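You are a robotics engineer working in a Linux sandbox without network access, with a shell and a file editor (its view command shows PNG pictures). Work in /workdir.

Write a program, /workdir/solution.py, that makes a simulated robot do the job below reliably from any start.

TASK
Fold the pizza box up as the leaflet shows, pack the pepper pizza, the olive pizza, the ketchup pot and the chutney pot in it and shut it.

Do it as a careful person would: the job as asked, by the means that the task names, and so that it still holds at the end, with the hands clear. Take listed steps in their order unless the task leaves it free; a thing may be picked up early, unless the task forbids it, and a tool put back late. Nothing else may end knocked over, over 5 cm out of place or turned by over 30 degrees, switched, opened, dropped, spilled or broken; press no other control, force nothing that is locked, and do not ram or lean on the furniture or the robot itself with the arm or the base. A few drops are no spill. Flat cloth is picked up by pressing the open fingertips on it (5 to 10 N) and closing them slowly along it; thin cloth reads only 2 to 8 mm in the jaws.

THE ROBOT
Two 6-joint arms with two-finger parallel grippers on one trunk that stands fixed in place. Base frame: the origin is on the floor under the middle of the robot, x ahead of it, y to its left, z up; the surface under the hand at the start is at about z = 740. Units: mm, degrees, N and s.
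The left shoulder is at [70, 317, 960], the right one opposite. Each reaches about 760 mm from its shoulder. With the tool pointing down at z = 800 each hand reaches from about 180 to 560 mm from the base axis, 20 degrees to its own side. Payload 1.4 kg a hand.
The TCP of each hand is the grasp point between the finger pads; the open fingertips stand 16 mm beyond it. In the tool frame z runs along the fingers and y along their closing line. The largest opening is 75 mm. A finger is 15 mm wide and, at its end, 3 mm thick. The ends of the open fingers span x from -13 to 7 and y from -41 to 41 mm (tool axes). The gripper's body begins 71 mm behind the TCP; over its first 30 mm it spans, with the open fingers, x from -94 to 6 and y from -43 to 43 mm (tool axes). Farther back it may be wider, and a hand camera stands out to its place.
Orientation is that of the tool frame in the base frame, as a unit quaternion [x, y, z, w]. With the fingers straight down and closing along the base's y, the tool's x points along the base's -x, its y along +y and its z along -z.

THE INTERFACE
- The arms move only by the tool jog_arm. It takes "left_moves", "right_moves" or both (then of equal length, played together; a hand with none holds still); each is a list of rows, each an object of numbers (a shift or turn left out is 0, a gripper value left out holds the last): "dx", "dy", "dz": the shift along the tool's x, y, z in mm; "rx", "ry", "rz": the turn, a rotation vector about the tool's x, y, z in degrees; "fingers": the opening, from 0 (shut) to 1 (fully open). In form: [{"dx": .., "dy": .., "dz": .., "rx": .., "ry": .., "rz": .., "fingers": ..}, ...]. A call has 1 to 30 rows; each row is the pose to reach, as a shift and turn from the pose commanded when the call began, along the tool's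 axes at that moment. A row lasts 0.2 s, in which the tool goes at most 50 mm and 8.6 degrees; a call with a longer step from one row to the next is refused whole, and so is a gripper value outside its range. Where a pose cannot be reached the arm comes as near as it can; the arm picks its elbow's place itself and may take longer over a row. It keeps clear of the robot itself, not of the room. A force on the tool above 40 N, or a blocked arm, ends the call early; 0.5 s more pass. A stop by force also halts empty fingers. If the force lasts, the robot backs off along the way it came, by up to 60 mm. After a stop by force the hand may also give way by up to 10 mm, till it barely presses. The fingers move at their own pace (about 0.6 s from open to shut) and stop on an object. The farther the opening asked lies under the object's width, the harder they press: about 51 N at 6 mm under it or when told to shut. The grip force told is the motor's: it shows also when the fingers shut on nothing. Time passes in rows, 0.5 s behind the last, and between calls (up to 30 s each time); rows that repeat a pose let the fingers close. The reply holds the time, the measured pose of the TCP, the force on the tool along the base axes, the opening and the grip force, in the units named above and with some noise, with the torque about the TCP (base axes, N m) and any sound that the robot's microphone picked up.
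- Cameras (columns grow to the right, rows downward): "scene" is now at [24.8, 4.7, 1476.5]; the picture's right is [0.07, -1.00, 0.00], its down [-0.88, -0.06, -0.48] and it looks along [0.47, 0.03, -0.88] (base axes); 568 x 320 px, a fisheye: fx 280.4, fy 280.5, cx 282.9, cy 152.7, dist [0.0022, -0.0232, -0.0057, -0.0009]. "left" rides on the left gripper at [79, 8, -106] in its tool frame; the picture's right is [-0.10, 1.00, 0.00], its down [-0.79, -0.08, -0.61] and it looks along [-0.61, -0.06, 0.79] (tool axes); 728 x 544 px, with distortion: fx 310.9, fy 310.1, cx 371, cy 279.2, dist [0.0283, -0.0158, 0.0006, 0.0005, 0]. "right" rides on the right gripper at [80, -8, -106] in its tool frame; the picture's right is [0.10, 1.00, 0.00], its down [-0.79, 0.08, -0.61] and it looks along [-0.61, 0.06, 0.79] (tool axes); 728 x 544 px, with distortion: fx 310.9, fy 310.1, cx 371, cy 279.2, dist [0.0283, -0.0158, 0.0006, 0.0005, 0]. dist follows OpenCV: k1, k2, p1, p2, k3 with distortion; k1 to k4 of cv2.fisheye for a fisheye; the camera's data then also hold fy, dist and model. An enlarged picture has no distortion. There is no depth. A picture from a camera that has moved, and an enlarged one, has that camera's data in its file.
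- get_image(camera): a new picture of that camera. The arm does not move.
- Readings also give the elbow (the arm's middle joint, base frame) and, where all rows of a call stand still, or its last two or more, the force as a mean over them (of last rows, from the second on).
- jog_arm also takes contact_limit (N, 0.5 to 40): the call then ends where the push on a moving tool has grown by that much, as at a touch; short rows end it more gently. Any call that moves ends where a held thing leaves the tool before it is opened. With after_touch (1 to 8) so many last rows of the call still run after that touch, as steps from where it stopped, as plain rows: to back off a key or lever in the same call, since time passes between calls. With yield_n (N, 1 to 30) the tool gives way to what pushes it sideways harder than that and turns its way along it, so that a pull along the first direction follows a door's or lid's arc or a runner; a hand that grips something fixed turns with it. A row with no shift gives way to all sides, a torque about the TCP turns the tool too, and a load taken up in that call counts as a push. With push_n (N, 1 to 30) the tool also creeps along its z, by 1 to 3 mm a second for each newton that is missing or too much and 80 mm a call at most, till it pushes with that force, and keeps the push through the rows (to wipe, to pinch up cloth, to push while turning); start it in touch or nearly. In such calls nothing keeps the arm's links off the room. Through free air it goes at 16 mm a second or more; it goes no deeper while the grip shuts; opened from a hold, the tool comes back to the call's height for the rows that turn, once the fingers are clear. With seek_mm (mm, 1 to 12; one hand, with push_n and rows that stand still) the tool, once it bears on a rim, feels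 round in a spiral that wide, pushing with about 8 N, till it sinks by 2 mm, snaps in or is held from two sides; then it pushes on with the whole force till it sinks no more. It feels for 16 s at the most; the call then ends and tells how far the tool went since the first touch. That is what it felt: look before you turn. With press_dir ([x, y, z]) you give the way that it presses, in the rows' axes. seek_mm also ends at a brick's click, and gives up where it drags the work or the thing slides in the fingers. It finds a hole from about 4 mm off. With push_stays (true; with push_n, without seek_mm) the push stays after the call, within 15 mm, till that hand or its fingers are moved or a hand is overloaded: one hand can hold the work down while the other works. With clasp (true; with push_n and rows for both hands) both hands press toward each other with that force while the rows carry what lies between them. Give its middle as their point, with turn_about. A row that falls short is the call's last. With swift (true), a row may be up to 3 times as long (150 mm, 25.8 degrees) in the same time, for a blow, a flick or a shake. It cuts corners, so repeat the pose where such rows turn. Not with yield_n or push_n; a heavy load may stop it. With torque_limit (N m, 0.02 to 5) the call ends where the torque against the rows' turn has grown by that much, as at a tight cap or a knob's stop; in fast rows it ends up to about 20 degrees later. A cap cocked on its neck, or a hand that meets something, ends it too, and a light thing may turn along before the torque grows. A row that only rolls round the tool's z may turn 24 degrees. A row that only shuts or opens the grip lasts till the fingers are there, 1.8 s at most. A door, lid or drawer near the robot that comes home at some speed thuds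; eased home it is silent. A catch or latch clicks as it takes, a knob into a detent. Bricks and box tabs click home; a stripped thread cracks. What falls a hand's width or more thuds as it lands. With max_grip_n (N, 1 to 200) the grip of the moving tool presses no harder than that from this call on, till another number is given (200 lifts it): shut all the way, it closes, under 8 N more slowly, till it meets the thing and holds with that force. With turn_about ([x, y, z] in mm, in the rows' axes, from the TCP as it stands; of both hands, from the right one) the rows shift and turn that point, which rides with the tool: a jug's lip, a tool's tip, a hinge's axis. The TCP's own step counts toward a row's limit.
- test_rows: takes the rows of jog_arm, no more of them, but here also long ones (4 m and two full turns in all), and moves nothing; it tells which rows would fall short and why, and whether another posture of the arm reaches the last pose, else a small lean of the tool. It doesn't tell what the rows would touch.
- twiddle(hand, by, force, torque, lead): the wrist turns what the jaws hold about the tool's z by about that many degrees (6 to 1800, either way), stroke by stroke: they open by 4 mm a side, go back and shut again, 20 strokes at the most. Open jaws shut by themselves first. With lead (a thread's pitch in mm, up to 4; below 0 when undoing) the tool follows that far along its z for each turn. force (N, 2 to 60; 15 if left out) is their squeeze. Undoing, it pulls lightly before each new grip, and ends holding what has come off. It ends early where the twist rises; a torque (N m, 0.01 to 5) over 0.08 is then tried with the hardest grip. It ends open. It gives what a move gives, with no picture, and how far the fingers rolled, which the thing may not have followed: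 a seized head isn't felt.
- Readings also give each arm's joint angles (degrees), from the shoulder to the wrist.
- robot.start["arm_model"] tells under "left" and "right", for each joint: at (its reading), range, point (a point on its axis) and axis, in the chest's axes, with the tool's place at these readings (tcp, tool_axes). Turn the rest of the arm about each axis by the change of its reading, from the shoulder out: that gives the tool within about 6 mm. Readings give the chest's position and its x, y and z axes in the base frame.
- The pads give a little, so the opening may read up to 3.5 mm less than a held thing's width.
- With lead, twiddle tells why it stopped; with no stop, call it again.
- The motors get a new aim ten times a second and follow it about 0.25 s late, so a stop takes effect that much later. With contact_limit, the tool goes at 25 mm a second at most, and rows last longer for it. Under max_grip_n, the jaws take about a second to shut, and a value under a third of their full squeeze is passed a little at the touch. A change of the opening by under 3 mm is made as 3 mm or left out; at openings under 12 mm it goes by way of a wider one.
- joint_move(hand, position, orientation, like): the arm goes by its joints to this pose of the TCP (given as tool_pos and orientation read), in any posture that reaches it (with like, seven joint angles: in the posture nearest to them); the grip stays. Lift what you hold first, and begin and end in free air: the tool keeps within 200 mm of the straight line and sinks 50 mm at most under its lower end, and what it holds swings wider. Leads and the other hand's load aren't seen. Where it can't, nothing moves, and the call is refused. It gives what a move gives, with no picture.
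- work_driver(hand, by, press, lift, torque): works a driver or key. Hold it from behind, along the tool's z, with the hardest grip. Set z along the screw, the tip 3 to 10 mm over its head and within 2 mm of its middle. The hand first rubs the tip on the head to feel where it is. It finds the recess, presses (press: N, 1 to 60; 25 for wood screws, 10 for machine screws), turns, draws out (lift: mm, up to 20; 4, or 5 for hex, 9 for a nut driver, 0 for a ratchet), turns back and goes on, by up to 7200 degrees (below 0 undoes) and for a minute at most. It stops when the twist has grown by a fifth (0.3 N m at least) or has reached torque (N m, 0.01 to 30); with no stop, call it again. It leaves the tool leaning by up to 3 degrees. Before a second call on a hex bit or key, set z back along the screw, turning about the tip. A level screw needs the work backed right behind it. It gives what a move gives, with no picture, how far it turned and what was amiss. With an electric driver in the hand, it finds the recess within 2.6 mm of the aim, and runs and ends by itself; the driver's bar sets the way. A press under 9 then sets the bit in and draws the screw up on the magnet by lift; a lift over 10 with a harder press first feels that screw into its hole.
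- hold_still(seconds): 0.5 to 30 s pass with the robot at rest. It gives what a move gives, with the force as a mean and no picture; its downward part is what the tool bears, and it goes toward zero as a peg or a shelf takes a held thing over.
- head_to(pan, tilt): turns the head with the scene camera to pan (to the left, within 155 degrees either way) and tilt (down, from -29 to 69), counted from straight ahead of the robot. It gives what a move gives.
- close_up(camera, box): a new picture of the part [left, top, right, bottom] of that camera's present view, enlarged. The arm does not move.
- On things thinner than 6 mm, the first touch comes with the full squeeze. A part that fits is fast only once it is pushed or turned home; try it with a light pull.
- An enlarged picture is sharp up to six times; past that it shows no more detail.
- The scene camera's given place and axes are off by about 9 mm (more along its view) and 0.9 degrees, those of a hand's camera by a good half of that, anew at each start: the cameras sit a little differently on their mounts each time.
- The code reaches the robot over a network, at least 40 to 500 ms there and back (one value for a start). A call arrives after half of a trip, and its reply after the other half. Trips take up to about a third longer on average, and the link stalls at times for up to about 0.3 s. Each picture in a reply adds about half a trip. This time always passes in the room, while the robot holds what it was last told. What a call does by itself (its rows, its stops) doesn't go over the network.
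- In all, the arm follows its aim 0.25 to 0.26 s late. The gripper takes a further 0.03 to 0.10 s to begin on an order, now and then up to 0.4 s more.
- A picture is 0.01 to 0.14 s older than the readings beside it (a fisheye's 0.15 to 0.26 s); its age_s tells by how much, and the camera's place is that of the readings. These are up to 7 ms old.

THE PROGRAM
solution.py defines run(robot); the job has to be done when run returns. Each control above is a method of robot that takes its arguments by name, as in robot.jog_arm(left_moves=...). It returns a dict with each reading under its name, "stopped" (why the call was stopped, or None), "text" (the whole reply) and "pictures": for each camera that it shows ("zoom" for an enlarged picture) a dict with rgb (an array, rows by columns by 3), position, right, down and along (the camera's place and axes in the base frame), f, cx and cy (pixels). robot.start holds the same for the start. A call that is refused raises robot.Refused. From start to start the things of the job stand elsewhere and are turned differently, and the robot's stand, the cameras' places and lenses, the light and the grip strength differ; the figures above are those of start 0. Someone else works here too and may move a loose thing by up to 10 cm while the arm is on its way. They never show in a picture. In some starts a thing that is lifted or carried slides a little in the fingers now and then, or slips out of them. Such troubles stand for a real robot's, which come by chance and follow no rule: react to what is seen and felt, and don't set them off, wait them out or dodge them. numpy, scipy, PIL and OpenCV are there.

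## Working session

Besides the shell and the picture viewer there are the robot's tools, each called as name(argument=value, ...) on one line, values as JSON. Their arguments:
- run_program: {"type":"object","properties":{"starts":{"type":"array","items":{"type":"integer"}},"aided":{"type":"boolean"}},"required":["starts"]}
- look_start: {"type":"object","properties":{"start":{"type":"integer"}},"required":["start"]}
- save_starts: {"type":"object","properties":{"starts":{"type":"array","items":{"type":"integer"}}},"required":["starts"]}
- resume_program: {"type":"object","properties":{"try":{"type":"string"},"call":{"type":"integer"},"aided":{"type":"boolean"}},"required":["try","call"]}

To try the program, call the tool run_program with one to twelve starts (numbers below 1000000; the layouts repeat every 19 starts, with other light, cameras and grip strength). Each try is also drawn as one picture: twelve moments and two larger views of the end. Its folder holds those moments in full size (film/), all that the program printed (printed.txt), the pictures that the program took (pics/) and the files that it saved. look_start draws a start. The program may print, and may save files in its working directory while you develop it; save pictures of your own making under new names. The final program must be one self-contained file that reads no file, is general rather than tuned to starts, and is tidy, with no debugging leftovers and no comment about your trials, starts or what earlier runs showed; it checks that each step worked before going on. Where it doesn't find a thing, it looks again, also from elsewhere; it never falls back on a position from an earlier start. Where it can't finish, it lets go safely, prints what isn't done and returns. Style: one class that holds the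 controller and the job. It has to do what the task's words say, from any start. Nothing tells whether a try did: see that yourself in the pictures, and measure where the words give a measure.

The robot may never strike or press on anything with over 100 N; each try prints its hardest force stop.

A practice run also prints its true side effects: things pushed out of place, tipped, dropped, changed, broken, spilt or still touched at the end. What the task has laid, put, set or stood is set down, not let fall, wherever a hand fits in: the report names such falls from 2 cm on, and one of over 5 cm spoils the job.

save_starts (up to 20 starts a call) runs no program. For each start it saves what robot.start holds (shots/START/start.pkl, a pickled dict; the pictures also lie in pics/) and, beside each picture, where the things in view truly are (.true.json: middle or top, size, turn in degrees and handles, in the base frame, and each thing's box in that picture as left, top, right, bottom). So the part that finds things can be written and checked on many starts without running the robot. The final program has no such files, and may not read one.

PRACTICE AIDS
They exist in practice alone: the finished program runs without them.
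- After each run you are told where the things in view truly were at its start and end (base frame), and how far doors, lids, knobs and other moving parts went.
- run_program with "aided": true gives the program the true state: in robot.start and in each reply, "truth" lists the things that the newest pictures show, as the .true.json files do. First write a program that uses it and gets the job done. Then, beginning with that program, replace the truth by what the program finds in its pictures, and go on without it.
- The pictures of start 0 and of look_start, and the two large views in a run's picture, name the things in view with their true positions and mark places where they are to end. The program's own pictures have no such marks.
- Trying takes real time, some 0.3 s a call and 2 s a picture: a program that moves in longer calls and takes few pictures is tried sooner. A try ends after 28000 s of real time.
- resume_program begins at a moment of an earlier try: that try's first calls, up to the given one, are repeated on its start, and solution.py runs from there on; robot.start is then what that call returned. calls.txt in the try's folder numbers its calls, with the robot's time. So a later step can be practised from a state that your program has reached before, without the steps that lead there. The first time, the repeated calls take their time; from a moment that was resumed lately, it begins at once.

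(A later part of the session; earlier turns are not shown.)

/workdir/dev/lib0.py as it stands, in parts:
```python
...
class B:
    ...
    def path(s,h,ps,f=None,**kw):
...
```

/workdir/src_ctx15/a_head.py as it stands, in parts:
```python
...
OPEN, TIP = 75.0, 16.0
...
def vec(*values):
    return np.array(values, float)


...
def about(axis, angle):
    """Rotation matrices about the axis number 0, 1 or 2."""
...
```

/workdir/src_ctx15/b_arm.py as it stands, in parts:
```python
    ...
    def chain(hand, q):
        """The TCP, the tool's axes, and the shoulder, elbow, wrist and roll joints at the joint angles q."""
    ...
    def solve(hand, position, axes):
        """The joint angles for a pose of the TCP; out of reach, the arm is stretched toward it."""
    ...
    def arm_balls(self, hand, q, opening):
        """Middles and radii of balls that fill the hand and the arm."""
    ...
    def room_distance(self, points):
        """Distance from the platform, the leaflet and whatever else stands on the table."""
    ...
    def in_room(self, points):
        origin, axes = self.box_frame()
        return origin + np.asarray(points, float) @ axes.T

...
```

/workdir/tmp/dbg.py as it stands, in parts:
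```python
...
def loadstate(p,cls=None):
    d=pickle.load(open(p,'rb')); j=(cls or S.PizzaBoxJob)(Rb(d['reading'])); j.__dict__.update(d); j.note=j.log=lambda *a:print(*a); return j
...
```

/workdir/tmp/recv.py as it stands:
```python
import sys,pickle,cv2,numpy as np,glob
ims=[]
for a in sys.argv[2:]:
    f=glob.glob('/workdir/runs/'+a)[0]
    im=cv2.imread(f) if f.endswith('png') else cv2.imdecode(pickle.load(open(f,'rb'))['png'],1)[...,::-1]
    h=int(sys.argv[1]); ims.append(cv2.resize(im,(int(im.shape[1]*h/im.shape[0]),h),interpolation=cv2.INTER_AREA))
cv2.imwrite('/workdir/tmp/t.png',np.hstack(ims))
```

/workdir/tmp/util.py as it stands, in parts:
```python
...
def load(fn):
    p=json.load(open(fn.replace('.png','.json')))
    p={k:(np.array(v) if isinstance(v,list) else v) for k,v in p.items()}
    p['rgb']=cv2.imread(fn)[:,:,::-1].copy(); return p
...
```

```bash
cd /workdir; cat tmp/dbg.py; cat shots/0/pics/*scene*.true.json 2>/dev/null | python -c "
import json,sys
d=json.load(sys.stdin)
for t in (d if isinstance(d,list) else d.get('things',d.get('truth'))):
    if not t['name'].startswith('pizza box '): print(str(t)[:300])"; cat src/f_straddle.py | sed -n '95,180p'
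```

```text
import sys,pickle,numpy as np,cv2,os,io
sys.path.insert(0,'/workdir'); import solution as S
from util import sheet
from solution import *
class Rb:
    Refused=Exception
    def __init__(s,r): s.start=r
def loadstate(p,cls=None):
    d=pickle.load(open(p,'rb')); j=(cls or S.PizzaBoxJob)(Rb(d['reading'])); j.__dict__.update(d); j.note=j.log=lambda *a:print(*a); return j
def top(j,boxes=(),arms=(),k=.32):
    im=np.full((int(1150*k),int(1700*k),3),255,np.uint8)
    def px(P): P=np.asarray(P); return np.int32(np.stack([(850-P[...,1])*k,(1000-P[...,0])*k],-1))
    def line(P,c): cv2.polylines(im,[px(P)],True,c,1,cv2.LINE_AA)
    def rect(pose,h): o,a=j.box_frame(np.array(pose,float)); return o+np.c_[np.array(h)*[[1,1],[-1,1],[-1,-1],[1,-1]],[0]*4]@a.T
    line(rect(*j.table),(0,100,200)); line(rect((23,0,0),(144,395)),(0,0,0))
    for n,p in j.things.items(): line(rect(p,np.array(SIZES[n.split()[-1]][:2])/2),(0,150,0))
    for n,(o,yaw,lo,hi,lean) in j.obstacles.items(): line(o+np.array([[lo[0],lo[1],0],[hi[0],lo[1],0],[hi[0],hi[1],0],[lo[0],hi[1],0]])@about(2,yaw).T,(255,0,255))
    for b,c in zip([j.box,*boxes],[(255,0,0),(0,0,255),(0,150,150)]*9):
        o,a=j.box_frame(np.array(b,float))
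        for n,(ax,sh) in j.panel_frames(j.angles).items(): ol=np.array(PANELS[n][3]); line(o+(sh+np.c_[ol,[0]*len(ol)]@ax.T)@a.T,c)
    for h,q,w in arms:
        for m,r in zip(*j.arm_balls(h,q,w)): cv2.circle(im,tuple(px(m).tolist()),int(r*k),(90,90,90),1)
    return im
{'name': 'pizza box', 'centre': [340.0, 123.0, 741.0], 'size': [203.0, 193.0, 3.0], 'yaw': -179.0, 'tilt': 0, 'foot_top_z': [740.0, 743.0], 'box': [216, 143, 287, 210]}
{'name': 'pepper pizza', 'centre': [505.0, 614.0, 755.0], 'size': [114.0, 52.0, 22.0], 'yaw': -40.0, 'tilt': 0, 'foot_top_z': [744.0, 765.0], 'box': [113, 108, 142, 135]}
{'name': 'olive pizza', 'centre': [452.0, 547.0, 755.0], 'size': [114.0, 52.0, 22.0], 'yaw': -36.0, 'tilt': 0, 'foot_top_z': [744.0, 765.0], 'box': [123, 119, 153, 149]}
{'name': 'ketchup pot', 'centre': [355.0, 486.0, 760.0], 'size': [46.0, 46.0, 32.0], 'yaw': -38.0, 'tilt': 0, 'foot_top_z': [744.0, 776.0], 'box': [135, 151, 150, 166]}
{'name': 'chutney pot', 'centre': [415.0, 439.0, 760.0], 'size': [46.0, 46.0, 32.0], 'yaw': -38.0, 'tilt': 0, 'foot_top_z': [744.0, 776.0], 'box': [152, 135, 167, 151]}
            self.move({hand: [pose(foot, tilt, wider, press, 0, wider) for wider, press in stages]}, 8, max_grip_n=200)
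            opening = OPEN
        self.trim[hand] = trim
        self.move({hand: [pose(foot + height * Z, tilt, wider, 0, 0, wider) for height, wider in ((8, opening), (25, OPEN))]}, 14, rest=2, max_grip_n=200)
        self.st('rest', hand, flip)
        return reached

    def swing_place(self, way, angle, out=0.0):
        """Where the fingertip that swings a side is at this angle: under its edge at first, later on its outer face."""
        def along(angle):
            c, s = cos_sin(angle)
            return s * Z - c * way['push']

        place = way['hinge'] + 50 * along(angle) - 10 * along(max(angle, 90 - way['back'])) + CARD / 2 * along(angle - 90) - out * way['push']
        return np.r_[place[:2], max(place[2], 2) + 6 * abs(cos_sin(way['lean'])[1])]

    def swing_options(self, name):
        """Ways to swing a side that has begun to rise far over the base, with one finger."""
        hinge, push, _, _ = self.crease_of(name)
        start, options = self.angles[name], []
        for shift, back, lean, flip in itertools.product((-50, 0, 50), (32, 18), range(-26, 27, 13), (1, -1)):
            way = dict(hinge=hinge + shift * np.cross(push, Z), push=push, back=back, lean=lean, flip=flip)
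            first = self.swing_place(way, start, 14)
            places = [first + 60 * Z, first, self.swing_place(way, 90), self.swing_place(way, 160)]
            options.append(self.option(self.tool_axes(push, back, lean, flip), places, 40, -flip, (lean / 30) ** 2 + (32 - back) / 14, **way))
        return options

    def swing_side(self, way, start, goal):
        """Swings a side from this angle over to the goal and holds it there. From 135 degrees on its ears are levered
        against the walls, which takes three times the force."""
        hand, push = way['hand'], way['push']

        def pose(angle, force=0.0, radial=0.0):
            (c, s), (ahead, up) = cos_sin(angle), cos_sin(angle + np.interp(angle, [90, 135, 160], [0, 15, 4]))[::-1]
            return self.stroke(way, self.swing_place(way, angle), force * (ahead * push + up * Z) + radial * (c * push - s * Z))

        self.settle(hand, self.stroke(way, self.swing_place(way, start, 14) + 4 * Z))
        self.move({hand: [self.stroke(way, self.swing_place(way, start, 8))]}, 5)
        radial = np.interp(start, [10, 60], [8 if way['back'] < 25 else 4, 0])
        stages = [(start, 0, 0), (start, 1, radial), (start + 14, 6, radial), (max(start + 20, 70), 6, 0), (130, 6, 0), (140, 19, 0), (goal, 20, 0)]
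        for first, last in zip(stages, stages[1:]):
            self.move({hand: [pose(*stage) for stage in np.linspace(first, last, 5 + int(last[0] - first[0]) // 8)[1:]]}, 6, max_grip_n=200)
            self.st(f'swing {last[0]:.0f}', hand, way['finger'])
        for force in (24, 28):
            if self.felt(way)[2] < self.swing_place(way, goal)[2] + 2 or self.force(hand)[2] > 27:
                break
            self.move({hand: [pose(goal, force)]}, rest=2)
            self.st(f'swing more {force}', hand, way['finger'])
        self.call('hold_still', seconds=10)
        self.st(f'dwell z{self.swing_place(way, goal)[2]:.0f}', hand, way['finger'])
        self.move({hand: [pose(angle, force) for angle, force in ((140, 8), (125, 2), (110, 0), (95, 0), (80, 0))]
                   + [self.stroke(way, self.swing_place(way, 80) + 45 * Z)]}, 10, rest=2)
        self.st('rest', hand, way['finger'])

    def press_over(self, way, ground, radius, tilt, goal):
        """Presses an overhanging panel down with the outer finger, as the hand comes upright. Gives the angle that it reached."""
        hand, push, outer = way['hand'], way['push'], dict(way, finger=-way['flip'])
        opening = self.reading[hand + '_grip_width']

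        def bent():
            return 180 - np.degrees(np.arcsin(np.clip((self.felt(outer)[2] - ground) / radius, 0, 1)))

        def arc(angle):
            c, s = cos_sin(angle)
            return radius * (s * Z - c * push)

        def pose(angle, tilt, force):
            return self.stroke(outer, crease + arc(angle), force * (0.22 * push - Z), opening, self.tool_axes(push, -tilt, way['lean'], way['flip']))

        start = bent()
        crease = self.felt(outer) - arc(start)
        stages = [(start, tilt, 19), (start + 3, 22, 19), (start + 6, 4, 19), (goal, -2, 17), (goal, -2, 22), (goal, -2, 27), (goal, -2, 32)]
        for first, last in zip(stages, stages[1:]):
            self.move({hand: [pose(*stage) for stage in np.linspace(first, last, 5)[1:]]}, 6, max_grip_n=200)
            self.st(f'over {last[1]} {last[2]} felt {bent():.0f} from {start:.0f} r{radius:.0f}', hand, -way['flip'])
            if last[1] < 0 and (bent() > goal or self.force(hand)[2] > 27):
                break
        reached = bent()
        self.call('hold_still', seconds=10); self.st('dwell', hand, -way['flip'])
        self.move({hand: [pose(*stage) for stage in np.linspace((145, 0, 0), (65, 0, 0), 6)]}, 8)
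        self.move({hand: [self.stroke(outer, crease + height * Z - 18 * push, opening=OPEN, axes=self.tool_axes(push, -20, way['lean'], way['flip']))
                          for height in (radius + 10, 60)]}, 14, rest=2)
        self.st('rest', hand, -way['flip'])
        return max(reached, 150)
```

```bash
cd /workdir; cat > tmp/fa.py <<'E'
import sys; sys.path.insert(0,'/workdir/tmp')
from dbg import *
import glob
for run,st,rec,tip in (('082_start38','state_38_*','rec_0063*',(-139.1,-52.2,58.7)),('082_start38','state_75_*','rec_0085*',(-139.3,-51,29.8)),('082_start38','state_126_*','rec_0137*',(-143.8,-1.5,26.5))):
    j=loadstate(glob.glob(f'/workdir/runs/{run}/{st}')[0]); r=pickle.load(open(glob.glob(f'/workdir/runs/{run}/{rec}')[0],'rb'))
    j.box=r['state']['box']; q=r['q']['left']; p,a,_=j.chain('left',q)
    q2=j.solve('left',j.in_room(tip)-a@vec(0,0,TIP),a)
    print('q',q,q2,'right',r['q']['right'],j.obstacles['leaflet'][:2])
    m,rad=j.arm_balls('left',q2,40); m2,rad2=j.arm_balls('right',r['q']['right'],0)
    print(' room',(j.room_distance(m)-rad)[18:])
    D=np.linalg.norm(m[:,None]-m2,axis=-1)-rad[:,None]-rad2
    print(' arm',D.min(1)[18:],D.argmin(1)[18:])
    print(' z',m[18:,2]-740); print(' x',m[18:,0]); print(' y',m[18:,1])
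E
cd tmp; python fa.py; grep -B3 -A3 "leant" ../runs/082_start50/log.txt | cut -c1-200 | head -30
```

```text
q [ 3.57 56.9  60.39 79.56 75.79 94.96] [ 3.54 57.59 62.77 76.5  75.8  94.93] right [ 66.24  50.75  89.15  31.23 108.19 -57.24] (array([ 995.99, -302.39,  740.  ]), np.float64(-89.0))
 room [287.17 306.93 320.74 329.77 339.15 336.75 375.99 341.99 361.49 330.32 302.6  282.27 266.97 203.36 135.07  77.16]
 arm [163.64 182.24 196.21 185.65 194.26 197.09 247.73 215.2  233.32 207.75 188.96 181.24 181.4  128.32 100.74 103.41] [24 24 24 24 24 24 24 24 24 24 24 24 24 24 24 24]
 z [145.99 180.32 218.36 197.38 198.29 195.2  199.68 254.13 289.45 320.36 351.26 382.17 413.08 361.49 314.33 267.16]
 x [499.17 510.11 522.24 518.89 518.12 516.16 585.43 533.07 543.75 490.9  438.05 385.19 332.34 302.42 228.27 154.11]
 y [253.53 261.95 271.28 137.02 178.23 215.39 267.49 270.73 270.07 273.34 276.61 279.88 283.15 285.   289.59 294.18]
q [  8.74  52.76  59.32  80.63  61.73 -77.75] [  8.84  60.52  60.19  71.95  61.71 -77.63] right [ 43.37  43.67 105.81  17.52  75.61 103.57] (array([ 995.99, -302.39,  740.  ]), np.float64(-89.0))
 room [296.66 314.21 324.99 300.79 320.4  328.28 382.34 342.43 358.5  326.49 297.7  276.1  259.46 196.1  128.89  73.31]
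 arm [123.11 145.96 164.75 252.52 232.46 205.4  191.79 177.2  189.9  189.92 199.47 219.29 236.14 189.84 177.97 189.23] [24 24 24 24 24 24 24 24 24 24 24 24 21 21 21 21]
 z [136.96 168.75 203.98 109.16 133.94 153.21 189.94 240.41 276.41 307.64 338.87 370.1  401.33 349.93 306.62 263.31]
 x [508.66 518.41 529.22 493.79 503.4  511.18 592.98 537.34 545.33 493.19 441.05 388.92 336.78 306.85 231.15 155.46]
 y [192.56 208.79 226.78 317.5  285.99 254.97 217.1  225.75 224.51 232.62 240.73 248.84 256.95 261.6  273.38 285.15]
q [  9.46  55.33  60.11  79.61  74.24 100.77] [  9.49  62.45  60.75  71.84  74.23 100.8 ] right [ 61.48  42.26 103.82  14.81  95.13 -61.35] (array([ 995.99, -302.39,  740.  ]), np.float64(-89.0))
 room [291.55 309.33 319.63 330.46 339.78 337.7  376.99 336.89 352.84 320.95 292.4  271.22 255.2  191.86 125.01  70.7 ]
 arm [160.16 170.84 176.96 169.67 177.93 181.7  229.11 188.08 199.53 172.69 153.95 148.25 152.27 108.16 104.47 131.27] [24 24 24 24 24 24 24 24 24 24 24 24 24 24 24 24]
 z [113.95 148.34 186.45 165.41 166.34 163.24 169.79 222.55 258.19 291.68 325.17 358.66 392.15 342.11 301.4  260.7 ]
 x [503.55 514.31 526.24 522.87 522.14 520.23 589.26 535.83 545.27 494.61 443.96 393.3  342.64 310.59 233.64 156.68]
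 y [204.26 212.65 221.96  87.71 128.92 166.08 211.57 220.49 218.92 227.38 235.85 244.31 252.77 258.13 270.99 283.85]
[935 1830s] wall held l tip [ -0.  -91.6  18.5] F [ 5.6 -2.9  4.1] lag [-0.5 -0.  -0.1] w 8.6 g 52.4  box[ 390.   51. -179.]
[937 1835s] MISS 101 right 11.0 [ 2.9 11.   0.1 -5.9] {} {} 72
[938 1838s] STOPPED stopped in row 4 (right hand): the arm was blocked (forearm on somethi [([0.2, 0.4, -4.0], array([ 32.2, 375. ,  22. ]))]
[938 1838s] KEY jog_arm the right forearm leant on something, up to 15 N 
[938 1838s] KEY jog_arm stops so far 1
[938 1838s] KEY jog_arm stopped in row 4 (right hand) the arm was blocked (forearm on something outside); the commanded pose is now the measured one
[938 1838s] TROUBLE Trouble('the arm was stopped: stopped in row 4 (right hand): the arm was blocked (forearm on something outside); the commanded pose is now the measured one')
--
[964 1884s] KEY jog_arm stops so far 1
[965 1884s] fit 106 right 11.0 [ 0.2 -1.2  0.  -1.2] {} {} 75
[966 1886s] STOPPED stopped in row 3 (right hand): the arm was blocked; the commanded pose [([3.6, -1.1, -3.7], array([ 34.2, 371.3,  26.6]))]
[966 1886s] KEY jog_arm the right forearm leant on something, up to 10 N 
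[966 1886s] KEY jog_arm stops so far 2
[966 1886s] KEY jog_arm stopped in row 3 (right hand) the arm was blocked; the commanded pose is now the measured one
[966 1886s] TROUBLE Trouble('the arm was stopped: stopped in row 3 (right hand): the arm was blocked; the commanded pose is now the measured one')
```

```bash
cd /workdir/tmp; cat > lf.py <<'E'
from dbg import *
import glob,re
rows=[]
for d in sorted(glob.glob('/workdir/runs/07[5-9]_start*')+glob.glob('/workdir/runs/08*_start*')):
    f=sorted(glob.glob(d+'/state_*find_the_blank.pkl'))
    if not f: continue
    s=pickle.load(open(f[0],'rb')); n=int(d.split('start')[1]); o,yaw=s['obstacles']['leaflet'][:2]
    t=s['table'][0]; rel=(o-np.r_[s['box'][:2],740])@about(2,t[2])
    rows.append((n%19,n,d[14:17],o[:2].round(),yaw,'rel',rel[:2].round(),'table',t.round(),s['table'][1].round(),np.round(s['scores'],2),len(s['obstacles'])-1))
for r in sorted(rows,key=lambda r:r[:3]): print(*r)
E
python lf.py; cat ../src/c3_calibrate.py | sed -n '95,143p'; grep -n "def match" -A22 ../src/c1_pictures.py
```

```text
0 19 079 [597. 135.] -91.25 rel [ -1. 263.] table [535. 353. -89.] [846. 351.] [0.25 0.31] 1
0 19 080 [597. 132.] -91.25 rel [  2. 262.] table [538. 353. -89.] [846. 354.] [0.26 0.31] 1
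0 38 082 [ 996. -302.] -89.0 rel [443. 652.] table [535. 353. -89.] [846. 351.] [0.23 0.25] 1
1 20 079 [ 660. -184.] -92.0 rel [-16. 326.] table [565.  53. -90.] [897. 375.] [0.26 0.28] 3
1 20 080 [ 663. -184.] -92.0 rel [-15. 327.] table [565.  53. -90.] [897. 375.] [0.26 0.28] 3
2 21 079 [ 800. -211.] -97.75 rel [-84. 315.] table [700.   8. -90.] [906. 402.] [0.26 0.28] 2
2 21 080 [ 800. -212.] -98.25 rel [-84. 315.] table [703.   8. -90.] [906. 399.] [0.27 0.28] 2
2 40 082 [ 800. -214.] -97.5 rel [-83. 315.] table [703.  -4. -90.] [900. 399.] [0.26 0.29] 3
3 22 079 [ 549. -305.] -142.5 rel [-10. 295.] table [ 704.  -22. -136.] [915. 399.] [0.19 0.3 ] 1
3 41 082 [ 546. -308.] -142.5 rel [ -7. 295.] table [ 691.  -30. -136.] [906. 396.] [0.21 0.3 ] 1
4 23 079 [ 528. -390.] -129.5 rel [  9. 354.] table [ 640. -129. -134.] [900. 393.] [0.21 0.3 ] 1
4 42 082 [ 519. -393.] -129.75 rel [  9. 352.] table [ 642. -124. -136.] [909. 396.] [0.22 0.3 ] 1
5 24 080 [ 600. -249.] -132.75 rel [ 11. 308.] table [ 709.    7. -135.] [906. 396.] [0.2  0.31] 2
6 25 079 [ 692. -274.] -99.25 rel [ -4. 352.] table [592.  14. -88.] [903. 396.] [0.27 0.3 ] 3
6 44 082 [ 695. -281.] -99.75 rel [ -2. 353.] table [601.   9. -89.] [903. 399.] [0.26 0.3 ] 4
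7 26 080 [ 762. -161.] -85.0 rel [-21. 332.] table [646.  41. -90.] [897. 396.] [0.25 0.28] 3
7 45 082 [ 759. -161.] -85.0 rel [-22. 332.] table [640.  50. -90.] [900. 396.] [0.27 0.28] 3
8 27 079 [ 537. -287.] -142.75 rel [ 70. 340.] table [ 673.  -16. -134.] [900. 393.] [0.19 0.3 ] 1
9 28 080 [ 480. -365.] -129.25 rel [ 53. 292.] table [ 653.  -57. -135.] [900. 396.] [0.18 0.29] 1
10 29 080 [ 663. -242.] -103.75 rel [ 46. 380.] table [567.  70. -90.] [909. 384.] [0.28 0.28] 4
10 48 082 [ 661. -241.] -103.25 rel [ 51. 375.] table [564.  57. -89.] [897. 375.] [0.28 0.29] 3
11 30 079 [ 556. -275.] -128.75 rel [-19. 299.] table [ 681.  -27. -134.] [900. 393.] [0.22 0.32] 1
11 30 080 [ 556. -275.] -128.75 rel [-19. 299.] table [ 677.  -27. -134.] [897. 396.] [0.22 0.31] 1
12 31 080 [ 493. -400.] -141.5 rel [131. 322.] table [ 679.  -95. -135.] [903. 399.] [0.17 0.36] 1
12 50 082 [ 493. -397.] -141.5 rel [130. 323.] table [ 681.  -88. -135.] [909. 396.] [0.2  0.29] 2
14 33 080 [ 744. -120.] -95.25 rel [-108.  358.] table [649.  59. -90.] [903. 399.] [0.26 0.27] 3
14 52 082 [ 744. -117.] -95.25 rel [-108.  357.] table [648.  65. -90.] [903. 399.] [0.27 0.28] 3
15 34 079 [ 471. -411.] -137.25 rel [ 79. 296.] table [ 683. -103. -135.] [894. 396.] [0.17 0.28] 2
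15 53 082 [ 474. -408.] -137.25 rel [ 80. 295.] table [ 699.  -91. -134.] [909. 402.] [0.16 0.3 ] 2
17 36 079 [ 744. -226.] -84.5 rel [-68. 306.] table [649. -40. -90.] [906. 399.] [0.25 0.26] 2
17 36 080 [ 744. -226.] -84.5 rel [-69. 307.] table [649. -43. -90.] [903. 399.] [0.25 0.26] 2
17 55 082 [ 741. -229.] -84.5 rel [-66. 304.] table [646. -46. -90.] [900. 396.] [0.24 0.27] 3
18 37 080 [ 617. -374.] -143.0 rel [-20. 333.] table [ 712. -129. -134.] [897. 396.] [0.23 0.29] 1
        slack, weights, agreeing = self.fit_flat(view, spread)
        if agreeing < 90:
            return None
        scatter = 4 * np.linalg.inv(weights + 1e-4 * np.eye(6)) + np.diag(vec(1.2, 1.2, 1.2, 0.25, 0.25, 0.25) ** 2)
        axes = self.box_frame()[1].T @ turn(slack[3:]) @ view['axes']
        return view, self.in_box(view['position'] + slack[:3]), axes, np.linalg.inv(np.linalg.cholesky(scatter))

    def lookouts(self, hand, count):
        """Unlike postures from which the hand's camera sees much of the blank."""
        n = 1500
        places = self.in_room(self.random.uniform([-170, -260, 90], [170, 200, 150], (n, 3)))
        tilts = self.random.uniform(-38, 38, (n, 3)) * [1, 1, 0]
        axes = turn(tilts) @ about(2, self.random.uniform(-180, 180, n)) @ np.diag([-1.0, 1, -1])
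        q = self.solve(hand, places, axes)
        keep = (self.joint_margin(hand, q) > 10) & (self.clearance(hand, q, OPEN) > 45)
        q, places, axes = q[keep], places[keep], axes[keep]
        outline = self.in_room(self.rim[1][::6])
        outline = outline[outline[:, 0] > PLATFORM[1, 0]]
        local = ((outline - places[:, None]) @ axes - [80, 0, -106]) @ about(1, -37.7)
        seen = ((abs(local[..., 1]) < 1.1 * local[..., 2]) & (local[..., 0] < 0.85 * local[..., 2])
                & (local[..., 0] > -0.15 * local[..., 2]) & (local[..., 2] < 420)).sum(1)
        q = q[np.argsort(-seen)[:max(len(q) // 3, count)]]
        chosen = [q[0]]
        while len(chosen) < min(count, len(q)):
            distances = np.linalg.norm((q[:, None] - np.array(chosen)) * [1.5, 1.5, 1.5, 1, 1, 0.6], axis=-1)
            chosen.append(q[distances.min(1).argmax()])
        return sorted(chosen, key=lambda posture: posture[5])

    def calibrate(self):
        """Finds the blank, and from pictures of it the errors of all cameras and of both arms' joints."""
        fits, tips = {'scene': [self.find_blank()]}, {}
        self.adjust(fits, tips)
        self.survey()
        for hand in ('right', 'left'):
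            views = []
            for q in self.lookouts(hand, 6):
                self.travel(hand, np.r_[q, OPEN], rest=2)
                views.append(self.picture(hand))
                fit = self.measure_camera(views[-1], vec(14, 14, 12, 2.6, 2.6, 2.6) * (1, 0.7, 0.5)[min(len(fits.get(hand, ())), 2)])
                if fit:
                    fits.setdefault(hand, []).append(fit)
                    tips[hand] = self.fingertip_pixels(views) if len(views) > 2 else None
                    self.adjust(fits, tips)
            self.park(hand)
            if len(fits.get(hand, ())) < 3:
                raise Trouble(f'the {hand} camera does not make out the blank')
            self.learn_palette(*[self.placed(fit[0]) for fit in fits[hand]])
        self.survey()
        return fits, tips
81:    def match(self, view, image, pattern, height, middle, reach, scale, turns):
82-        """The pose (x, y, turn) near a middle at which a level pattern fits an image best, and how well it does.
83-        The pattern is drawn at a millimetre a pixel."""
84-        for _ in range(2):
85-            half = int(np.hypot(*pattern.shape[:2]) / 2 / scale)
86-            points = self.grid(middle, (int(reach / scale) + half + 0.5) * scale, scale, height)
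87-            above, soft = self.from_above(view, image, points), cv2.GaussianBlur(pattern, (0, 0), 0.4 * scale)
88-            fits = []
89-            for angle in turns:
90-                warp = scale * about(2, -angle)[:2, :2]
91-                warp = np.c_[warp, (vec(*pattern.shape[1::-1]) - 1) / 2 - warp @ [half, half]]
92-                kernel = cv2.warpAffine(soft, warp, (2 * half + 1,) * 2, flags=cv2.INTER_LINEAR | cv2.WARP_INVERSE_MAP)
93-                _, score, _, (column, row) = cv2.minMaxLoc(cv2.matchTemplate(above, kernel, cv2.TM_CCORR))
94-                fits.append((score * scale ** 2 / abs(pattern).sum(), *points[row + half, column + half, :2], angle))
95-            score, *middle, angle = max(fits)
96-            turns = angle + np.linspace(-0.6, 0.6, 9) * (turns[1] - turns[0]) if len(turns) > 1 else turns
97-            reach, scale = 2 * scale, scale / 3
98-        return vec(*middle, angle), score
```

```bash
cd /workdir/tmp; cat > fa.py <<'E'
import sys; sys.path.insert(0,'/workdir/tmp')
from dbg import *
import glob
for run,st,rec,tip in (('082_start50','state_9[0-3]*','rec_0937*',(32.2,375,22)),('082_start50','state_9[4-6]*','rec_0965*',(34.2,371.3,26.6))):
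    j=loadstate(sorted(glob.glob(f'/workdir/runs/{run}/{st}'))[-1]); r=pickle.load(open(glob.glob(f'/workdir/runs/{run}/{rec}')[0],'rb'))
    j.box=r['state']['box']; q=r['q']['right']; p,a,_=j.chain('right',q)
    q2=j.solve('right',j.in_room(tip)-a@vec(0,0,TIP),a)
    print('q',q,q2,j.obstacles['leaflet'][:2])
    m,rad=j.arm_balls('right',q2,0)
    print(' room',(j.room_distance(m)-rad)[18:])
    o,yaw=j.obstacles['leaflet'][:2]; L=(m-o)@about(2,yaw)
    print(L[18:].T)
E
python fa.py; ./g 082_start50 915 1000 'plan|place|slid|TROUB' | head; grep -h -i "leaflet" ../shots/*/pics/*.true.json | head -3; python - <<'E'
import json,glob
for f in sorted(glob.glob('/workdir/shots/*/pics/*.true.json')):
    d=json.load(open(f))
    for t in (d if isinstance(d,list) else d.get('things',d.get('truth'))):
        if 'leaf' in t['name']: print(f[15:35],t)
E
python recv.py 480 '082_start50/rec_0937*' '082_start50/rec_0965*'  '082_start50/film/10_*'
```

```text
q [-24.38  19.03 129.07  21.48  51.13 -14.14] [-24.9   27.47 130.82  11.7   51.04 -14.8 ] (array([ 493.27, -397.  ,  740.  ]), np.float64(-141.5))
 room [ 17.15  35.99  45.12  43.86  86.86  79.43   1.    73.28  97.28 151.21 201.14 249.08 291.01 257.98 186.15 108.08]
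[[  95.02  118.06  143.6   186.35  168.92  150.15  114.81  146.78  149.65  159.85  170.04  180.24  190.43  215.22  233.39  251.57]
 [ -89.05  -83.1   -76.51 -177.63 -146.52 -118.43  -18.32  -82.17  -87.91 -108.27 -128.63 -148.99 -169.35 -218.85 -255.15 -291.45]
 [ 115.99  144.32  175.72   95.56  116.27  132.17  187.57  212.44  248.78  305.71  362.64  419.56  476.49  454.23  376.15  298.08]]
q [-24.5   18.68 128.68  22.15  51.03 -14.95] [-24.56  26.07 131.52  11.96  51.02 -15.03] (array([ 493.27, -397.  ,  740.  ]), np.float64(-141.5))
 room [ 22.56  41.42  50.56  42.39  85.32  84.26   6.94  78.87 103.03 157.24 207.46 252.04 293.66 260.58 188.09 109.04]
[[  94.5   117.61  143.22  186.54  168.92  149.97  114.12  146.56  149.59  160.22  170.85  181.47  192.1   217.06  234.59  252.11]
 [ -92.2   -86.3   -79.77 -179.75 -149.   -121.23  -21.83  -85.65  -91.61 -112.52 -133.43 -154.34 -175.25 -224.36 -258.84 -293.32]
 [ 120.87  149.16  180.5    99.24  120.31  136.54  192.85  217.17  253.46  310.11  366.76  423.41  480.06  457.13  378.09  299.04]]
922 slid l [101.6 -54.8 31.2] F [-4.2 4.1 -3.2] w 2.4 g 27.7 box[390 52 -179]
928 plan raise the back wall 0.92 r{'x': 30, 'lean': -24, 'flip': 1, 'back': 34} l{'spot': [0.0, -93.2, 20.0], 'lean': 0, 'flip': -1} box [385.8 54.3 181.3]
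938 TROUBLE Trouble('the arm was stopped:  4 (right hand): the arm was blocked (forearm on something outside)')
951 place raise the back wall 1.66 1.66 [385.7 53.3 181.5] box [385.7 53.3 181.5]
951 plan raise the back wall 1.66 r{'x': 30, 'lean': -24, 'flip': 1, 'back': 34} l{'spot': [0.0, -93.2, 20.0], 'lean': -12, 'flip': -1} box [385.7 53.3 181.5]
966 TROUBLE Trouble('the arm was stopped:  3 (right hand): the arm was blocked')
979 place raise the back wall 2.07 2.07 [386 53.7 181.6] box [386 53.7 181.6]
979 plan raise the back wall 2.07 r{'x': 0, 'lean': -36, 'flip': 1, 'back': 34} l{'spot': [0.0, -93.2, 20.0], 'lean': 12, 'flip': -1} box [386 53.7 181.6]
{"time_s": 0.0, "things": [{"name": "pizza box", "centre": [340.0, -9.0, 741.0], "size": [203.0, 193.0, 3.0], "yaw": 137.0, "tilt": 0, "foot_top_z": [740.0, 743.0], "box": [122, 52, 339, 278]}, {"name": "pepper pizza", "centre": [720.0, -13.0, 755.0], "size": [114.0, 52.0, 22.0], "yaw": 178.0, "tilt": 0, "foot_top_z": [744.0, 765.0], "box": [287, 362, 324, 405]}, {"name": "pizza box inside", "top": [338.0, -10.0, 743.0], "size": [176.0, 156.0], "yaw": 137.0}, {"name": "olive pizza", "centre": [719.0, 73.0, 755.0], "size": [114.0, 52.0, 22.0], "yaw": -178.0, "tilt": 0, "foot_top_z": [744.0, 765.0], "box": [331, 356, 368, 400]}, {"name": "ketchup pot", "centre": [757.0, 181.0, 760.0], "size": [46.0, 46.0, 32.0], "yaw": -180.0, "tilt": 0, "foot_top_z": [744.0, 776.0], "box": [397, 377, 421, 403]}, {"name": "chutney pot", "centre": [681.0, 181.0, 760.0], "size": [46.0, 46.0, 32.0], "yaw": -180.0, "tilt": 0, "foot_top_z": [744.0, 776.0], "box": [393, 350, 420, 379]}, {"name": "pizza box back wall", "centre": [256.0, -98.0, 741.0], "moves": "turns", "axis": [-0.73, 0.68, 0.0], "pivot": [274.0, -80.0, 741.0], "now": -0.0, "shut_open":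 [90.0, 0.0], "box": [74, 13, 164, 216]}, {"name": "pizza box left back ear", "centre": [349.0, -184.0, 741.0], "handles": [[327.0, -193.0, 741.0]], "moves": "turns", "axis": [-0.73, 0.68, 0.0], "pivot": [369.0, -164.0, 741.0], "now": 0.0, "shut_open": [90.0, 0.0], "box": [67, 194, 124, 245]}, {"name": "pizza box left side", "centre": [432.0, -96.0, 741.0], "moves": "turns", "axis": [-0.68, -0.73, 0.0], "pivot": [414.0, -79.0, 741.0], "now": 0.0, "shut_open": [90.0, 0.0], "box": [116, 218, 253, 296]}, {"name": "pizza box lid", "centre": [177.0, -183.0, 741.0], "moves": "turns", "axis": [-0.73, 0.68, 0.0], "pivot": [239.0, -116.0, 741.0], "now": 0.0, "shut_open": [90.0, 0.0], "box": [-17, 2, 105, 192]}, {"name": "pizza box left lid wing", "centre": [259.0, -265.0, 741.0], "handles": [[262.0, -283.0, 741.0]], "moves": "turns", "axis": [-0.68, -0.73, 0.0], "pivot": [247.0, -249.0, 741.0], "now": 0.0, "shut_open": [90.0, 0.0], "box": [-17, 147, 69, 199]}, {"name": "pizza box right front ear", "centre": [331.0, 167.0, 741.0], "handles": [[350.0, 180.0, 741.0]], "moves": "turns", "axis": [0.73, -0.68, 0.0], "pivot": [311.0, 146.0, 741.0], "now": -0.0, "shut_open": [90.0, 0.0], "box": [337, 132, 396, 194]}, {"name": "pizza box right back ear", "centre": [164.0, -11.0, 741.0], "handles": [[153.0, -30.0, 741.0]], "moves": "turns", "axis": [-0.73, 0.68, 0.0], "pivot": [183.0, 10.0, 741.0], "now": 0.0, "shut_open": [90.0, 0.0], "box": [100, -11, 182, 52]}, {"name": "pizza box right side", "centre": [247.0, 77.0, 741.0], "moves": "turns", "axis": [0.68, 0.73, 0.0], "pivot": [266.0, 60.0, 741.0], "now": 0.0, "shut_open": [90.0, 0.0], "box": [167, -2, 360, 169]}, {"name": "pizza box right lid wing", "centre": [89.0, -106.0, 741.0], "handles": [[71.0, -104.0, 741.0]], "moves": "turns",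 "axis": [0.68, 0.73, 0.0], "pivot": [106.0, -117.0, 741.0], "now": 0.0, "shut_open": [90.0, 0.0], "box": [79, -1, 99, 16]}, {"name": "box leaflet", "centre": [530.0, -304.0, 873.0], "size": [420.0, 193.0, 265.0], "yaw": -144.0, "tilt": 0, "foot_top_z": [740.0, 1005.0], "box": [-17, 226, 193, 571]}]}
{"time_s": 0.0, "things": [{"name": "pizza box", "centre": [340.0, -9.0, 741.0], "size": [203.0, 193.0, 3.0], "yaw": 137.0, "tilt": 0, "foot_top_z": [740.0, 743.0], "box": [344, -12, 624, 280]}, {"name": "pepper pizza", "centre": [720.0, -13.0, 755.0], "size": [114.0, 52.0, 22.0], "yaw": 178.0, "tilt": 0, "foot_top_z": [744.0, 765.0], "box": [385, 361, 426, 404]}, {"name": "pizza box inside", "top": [338.0, -10.0, 743.0], "size": [176.0, 156.0], "yaw": 137.0}, {"name": "olive pizza", "centre": [719.0, 73.0, 755.0], "size": [114.0, 52.0, 22.0], "yaw": -178.0, "tilt": 0, "foot_top_z": [744.0, 765.0], "box": [431, 365, 468, 408]}, {"name": "ketchup pot", "centre": [757.0, 181.0, 760.0], "size": [46.0, 46.0, 32.0], "yaw": -180.0, "tilt": 0, "foot_top_z": [744.0, 776.0]}, {"name": "chutney pot", "centre": [681.0, 181.0, 760.0], "size": [46.0, 46.0, 32.0], "yaw": -180.0, "tilt": 0, "foot_top_z": [744.0, 776.0]}, {"name": "pizza box back wall", "centre": [256.0, -98.0, 741.0], "moves": "turns", "axis": [-0.73, 0.68, 0.0], "pivot": [274.0, -80.0, 741.0], "now": -0.0, "shut_open": [90.0, 0.0], "box": [306, -12, 552, 163]}, {"name": "pizza box left back ear", "centre": [349.0, -184.0, 741.0], "handles": [[327.0, -193.0, 741.0]], "moves": "turns", "axis": [-0.73, 0.68, 0.0], "pivot": [369.0, -164.0, 741.0], "now": 0.0, "shut_open": [90.0, 0.0], "box": [275, 117, 344, 194]}, {"name": "pizza box left side", "centre": [432.0, -96.0, 741.0], "moves": "turns", "axis": [-0.68, -0.73, 0.0], "pivot":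 [414.0, -79.0, 741.0], "now": 0.0, "shut_open": [90.0, 0.0], "box": [311, 165, 443, 295]}, {"name": "pizza box lid", "centre": [177.0, -183.0, 741.0], "moves": "turns", "axis": [-0.73, 0.68, 0.0], "pivot": [239.0, -116.0, 741.0], "now": 0.0, "shut_open": [90.0, 0.0], "box": [203, -12, 439, 116]}, {"name": "pizza box left lid wing", "centre": [259.0, -265.0, 741.0], "handles": [[262.0, -283.0, 741.0]], "moves": "turns", "axis": [-0.68, -0.73, 0.0], "pivot": [247.0, -249.0, 741.0], "now": 0.0, "shut_open": [90.0, 0.0], "box": [127, -12, 304, 116]}, {"name": "pizza box right front ear", "centre": [331.0, 167.0, 741.0], "handles": [[350.0, 180.0, 741.0]], "moves": "turns", "axis": [0.73, -0.68, 0.0], "pivot": [311.0, 146.0, 741.0], "now": -0.0, "shut_open": [90.0, 0.0], "box": [625, 153, 685, 223]}, {"name": "pizza box right back ear", "centre": [164.0, -11.0, 741.0], "handles": [[153.0, -30.0, 741.0]], "moves": "turns", "axis": [-0.73, 0.68, 0.0], "pivot": [183.0, 10.0, 741.0], "now": 0.0, "shut_open": [90.0, 0.0]}, {"name": "pizza box right side", "centre": [247.0, 77.0, 741.0], "moves": "turns", "axis": [0.68, 0.73, 0.0], "pivot": [266.0, 60.0, 741.0], "now": 0.0, "shut_open": [90.0, 0.0], "box": [563, -11, 682, 184]}, {"name": "pizza box right lid wing", "centre": [89.0, -106.0, 741.0], "handles": [[71.0, -104.0, 741.0]], "moves": "turns", "axis": [0.68, 0.73, 0.0], "pivot": [106.0, -117.0, 741.0], "now": 0.0, "shut_open": [90.0, 0.0]}, {"name": "box leaflet", "centre": [530.0, -304.0, 873.0], "size": [420.0, 193.0, 265.0], "yaw": -144.0, "tilt": 0, "foot_top_z": [740.0, 1005.0], "box": [-13, 76, 358, 571]}]}
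{"time_s": 0.0, "things": [{"name": "pizza box", "centre": [340.0, -9.0, 741.0], "size": [203.0, 193.0, 3.0], "yaw": 137.0, "tilt": 0, "foot_top_z": [740.0, 743.0], "box": [242, 92, 337, 182]}, {"name": "pepper pizza", "centre": [720.0, -13.0, 755.0], "size": [114.0, 52.0, 22.0], "yaw": 178.0, "tilt": 0, "foot_top_z": [744.0, 765.0], "box": [282, 22, 297, 48]}, {"name": "pizza box inside", "top": [338.0, -10.0, 743.0], "size": [176.0, 156.0], "yaw": 137.0}, {"name": "olive pizza", "centre": [719.0, 73.0, 755.0], "size": [114.0, 52.0, 22.0], "yaw": -178.0, "tilt": 0, "foot_top_z": [744.0, 765.0], "box": [257, 22, 273, 48]}, {"name": "ketchup pot", "centre": [757.0, 181.0, 760.0], "size": [46.0, 46.0, 32.0], "yaw": -180.0, "tilt": 0, "foot_top_z": [744.0, 776.0], "box": [228, 20, 241, 33]}, {"name": "chutney pot", "centre": [681.0, 181.0, 760.0], "size": [46.0, 46.0, 32.0], "yaw": -180.0, "tilt": 0, "foot_top_z": [744.0, 776.0], "box": [226, 34, 239, 47]}, {"name": "pizza box back wall", "centre": [256.0, -98.0, 741.0], "moves": "turns", "axis": [-0.73, 0.68, 0.0], "pivot": [274.0, -80.0, 741.0], "now": -0.0, "shut_open": [90.0, 0.0], "box": [291, 131, 351, 183]}, {"name": "pizza box left back ear", "centre": [349.0, -184.0, 741.0], "handles": [[327.0, -193.0, 741.0]], "moves": "turns", "axis": [-0.73, 0.68, 0.0], "pivot": [369.0, -164.0, 741.0], "now": 0.0, "shut_open": [90.0, 0.0], "box": [338, 121, 360, 142]}, {"name": "pizza box left side", "centre": [432.0, -96.0, 741.0], "moves": "turns", "axis": [-0.68, -0.73, 0.0], "pivot": [414.0, -79.0, 741.0], "now": 0.0, "shut_open": [90.0, 0.0], "box": [289, 83, 347, 130]}, {"name": "pizza box lid", "centre": [177.0, -183.0, 741.0], "moves": "turns", "axis": [-0.73, 0.68, 0.0], "pivot": [239.0, -116.0, 741.0], "now": 0.0, "shut_open":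 [90.0, 0.0], "box": [315, 143, 395, 183]}, {"name": "pizza box left lid wing", "centre": [259.0, -265.0, 741.0], "handles": [[262.0, -283.0, 741.0]], "moves": "turns", "axis": [-0.68, -0.73, 0.0], "pivot": [247.0, -249.0, 741.0], "now": 0.0, "shut_open": [90.0, 0.0], "box": [352, 142, 400, 183]}, {"name": "pizza box right front ear", "centre": [331.0, 167.0, 741.0], "handles": [[350.0, 180.0, 741.0]], "moves": "turns", "axis": [0.73, -0.68, 0.0], "pivot": [311.0, 146.0, 741.0], "now": -0.0, "shut_open": [90.0, 0.0], "box": [218, 125, 240, 149]}, {"name": "pizza box right back ear", "centre": [164.0, -11.0, 741.0], "handles": [[153.0, -30.0, 741.0]], "moves": "turns", "axis": [-0.73, 0.68, 0.0], "pivot": [183.0, 10.0, 741.0], "now": 0.0, "shut_open": [90.0, 0.0]}, {"name": "pizza box right side", "centre": [247.0, 77.0, 741.0], "moves": "turns", "axis": [0.68, 0.73, 0.0], "pivot": [266.0, 60.0, 741.0], "now": 0.0, "shut_open": [90.0, 0.0], "box": [229, 137, 290, 183]}, {"name": "pizza box right lid wing", "centre": [89.0, -106.0, 741.0], "handles": [[71.0, -104.0, 741.0]], "moves": "turns", "axis": [0.68, 0.73, 0.0], "pivot": [106.0, -117.0, 741.0], "now": 0.0, "shut_open": [90.0, 0.0]}, {"name": "box leaflet", "centre": [530.0, -304.0, 873.0], "size": [420.0, 193.0, 265.0], "yaw": -144.0, "tilt": 0, "foot_top_z": [740.0, 1005.0], "box": [314, -26, 460, 146]}]}
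8/pics/000_left.true {'name': 'box leaflet', 'centre': [530.0, -304.0, 873.0], 'size': [420.0, 193.0, 265.0], 'yaw': -144.0, 'tilt': 0, 'foot_top_z': [740.0, 1005.0], 'box': [-17, 226, 193, 571]}
8/pics/000_right.tru {'name': 'box leaflet', 'centre': [530.0, -304.0, 873.0], 'size': [420.0, 193.0, 265.0], 'yaw': -144.0, 'tilt': 0, 'foot_top_z': [740.0, 1005.0], 'box': [-13, 76, 358, 571]}
8/pics/000_scene.tru {'name': 'box leaflet', 'centre': [530.0, -304.0, 873.0], 'size': [420.0, 193.0, 265.0], 'yaw': -144.0, 'tilt': 0, 'foot_top_z': [740.0, 1005.0], 'box': [314, -26, 460, 146]}
9/pics/000_left.true {'name': 'box leaflet', 'centre': [468.0, -375.0, 873.0], 'size': [420.0, 193.0, 265.0], 'yaw': -130.0, 'tilt': 0, 'foot_top_z': [740.0, 1005.0], 'box': [-17, 233, 146, 548]}
9/pics/000_right.tru {'name': 'box leaflet', 'centre': [468.0, -375.0, 873.0], 'size': [420.0, 193.0, 265.0], 'yaw': -130.0, 'tilt': 0, 'foot_top_z': [740.0, 1005.0], 'box': [-13, 89, 308, 571]}
9/pics/000_scene.tru {'name': 'box leaflet', 'centre': [468.0, -375.0, 873.0], 'size': [420.0, 193.0, 265.0], 'yaw': -130.0, 'tilt': 0, 'foot_top_z': [740.0, 1005.0], 'box': [382, 127, 492, 309]}
```

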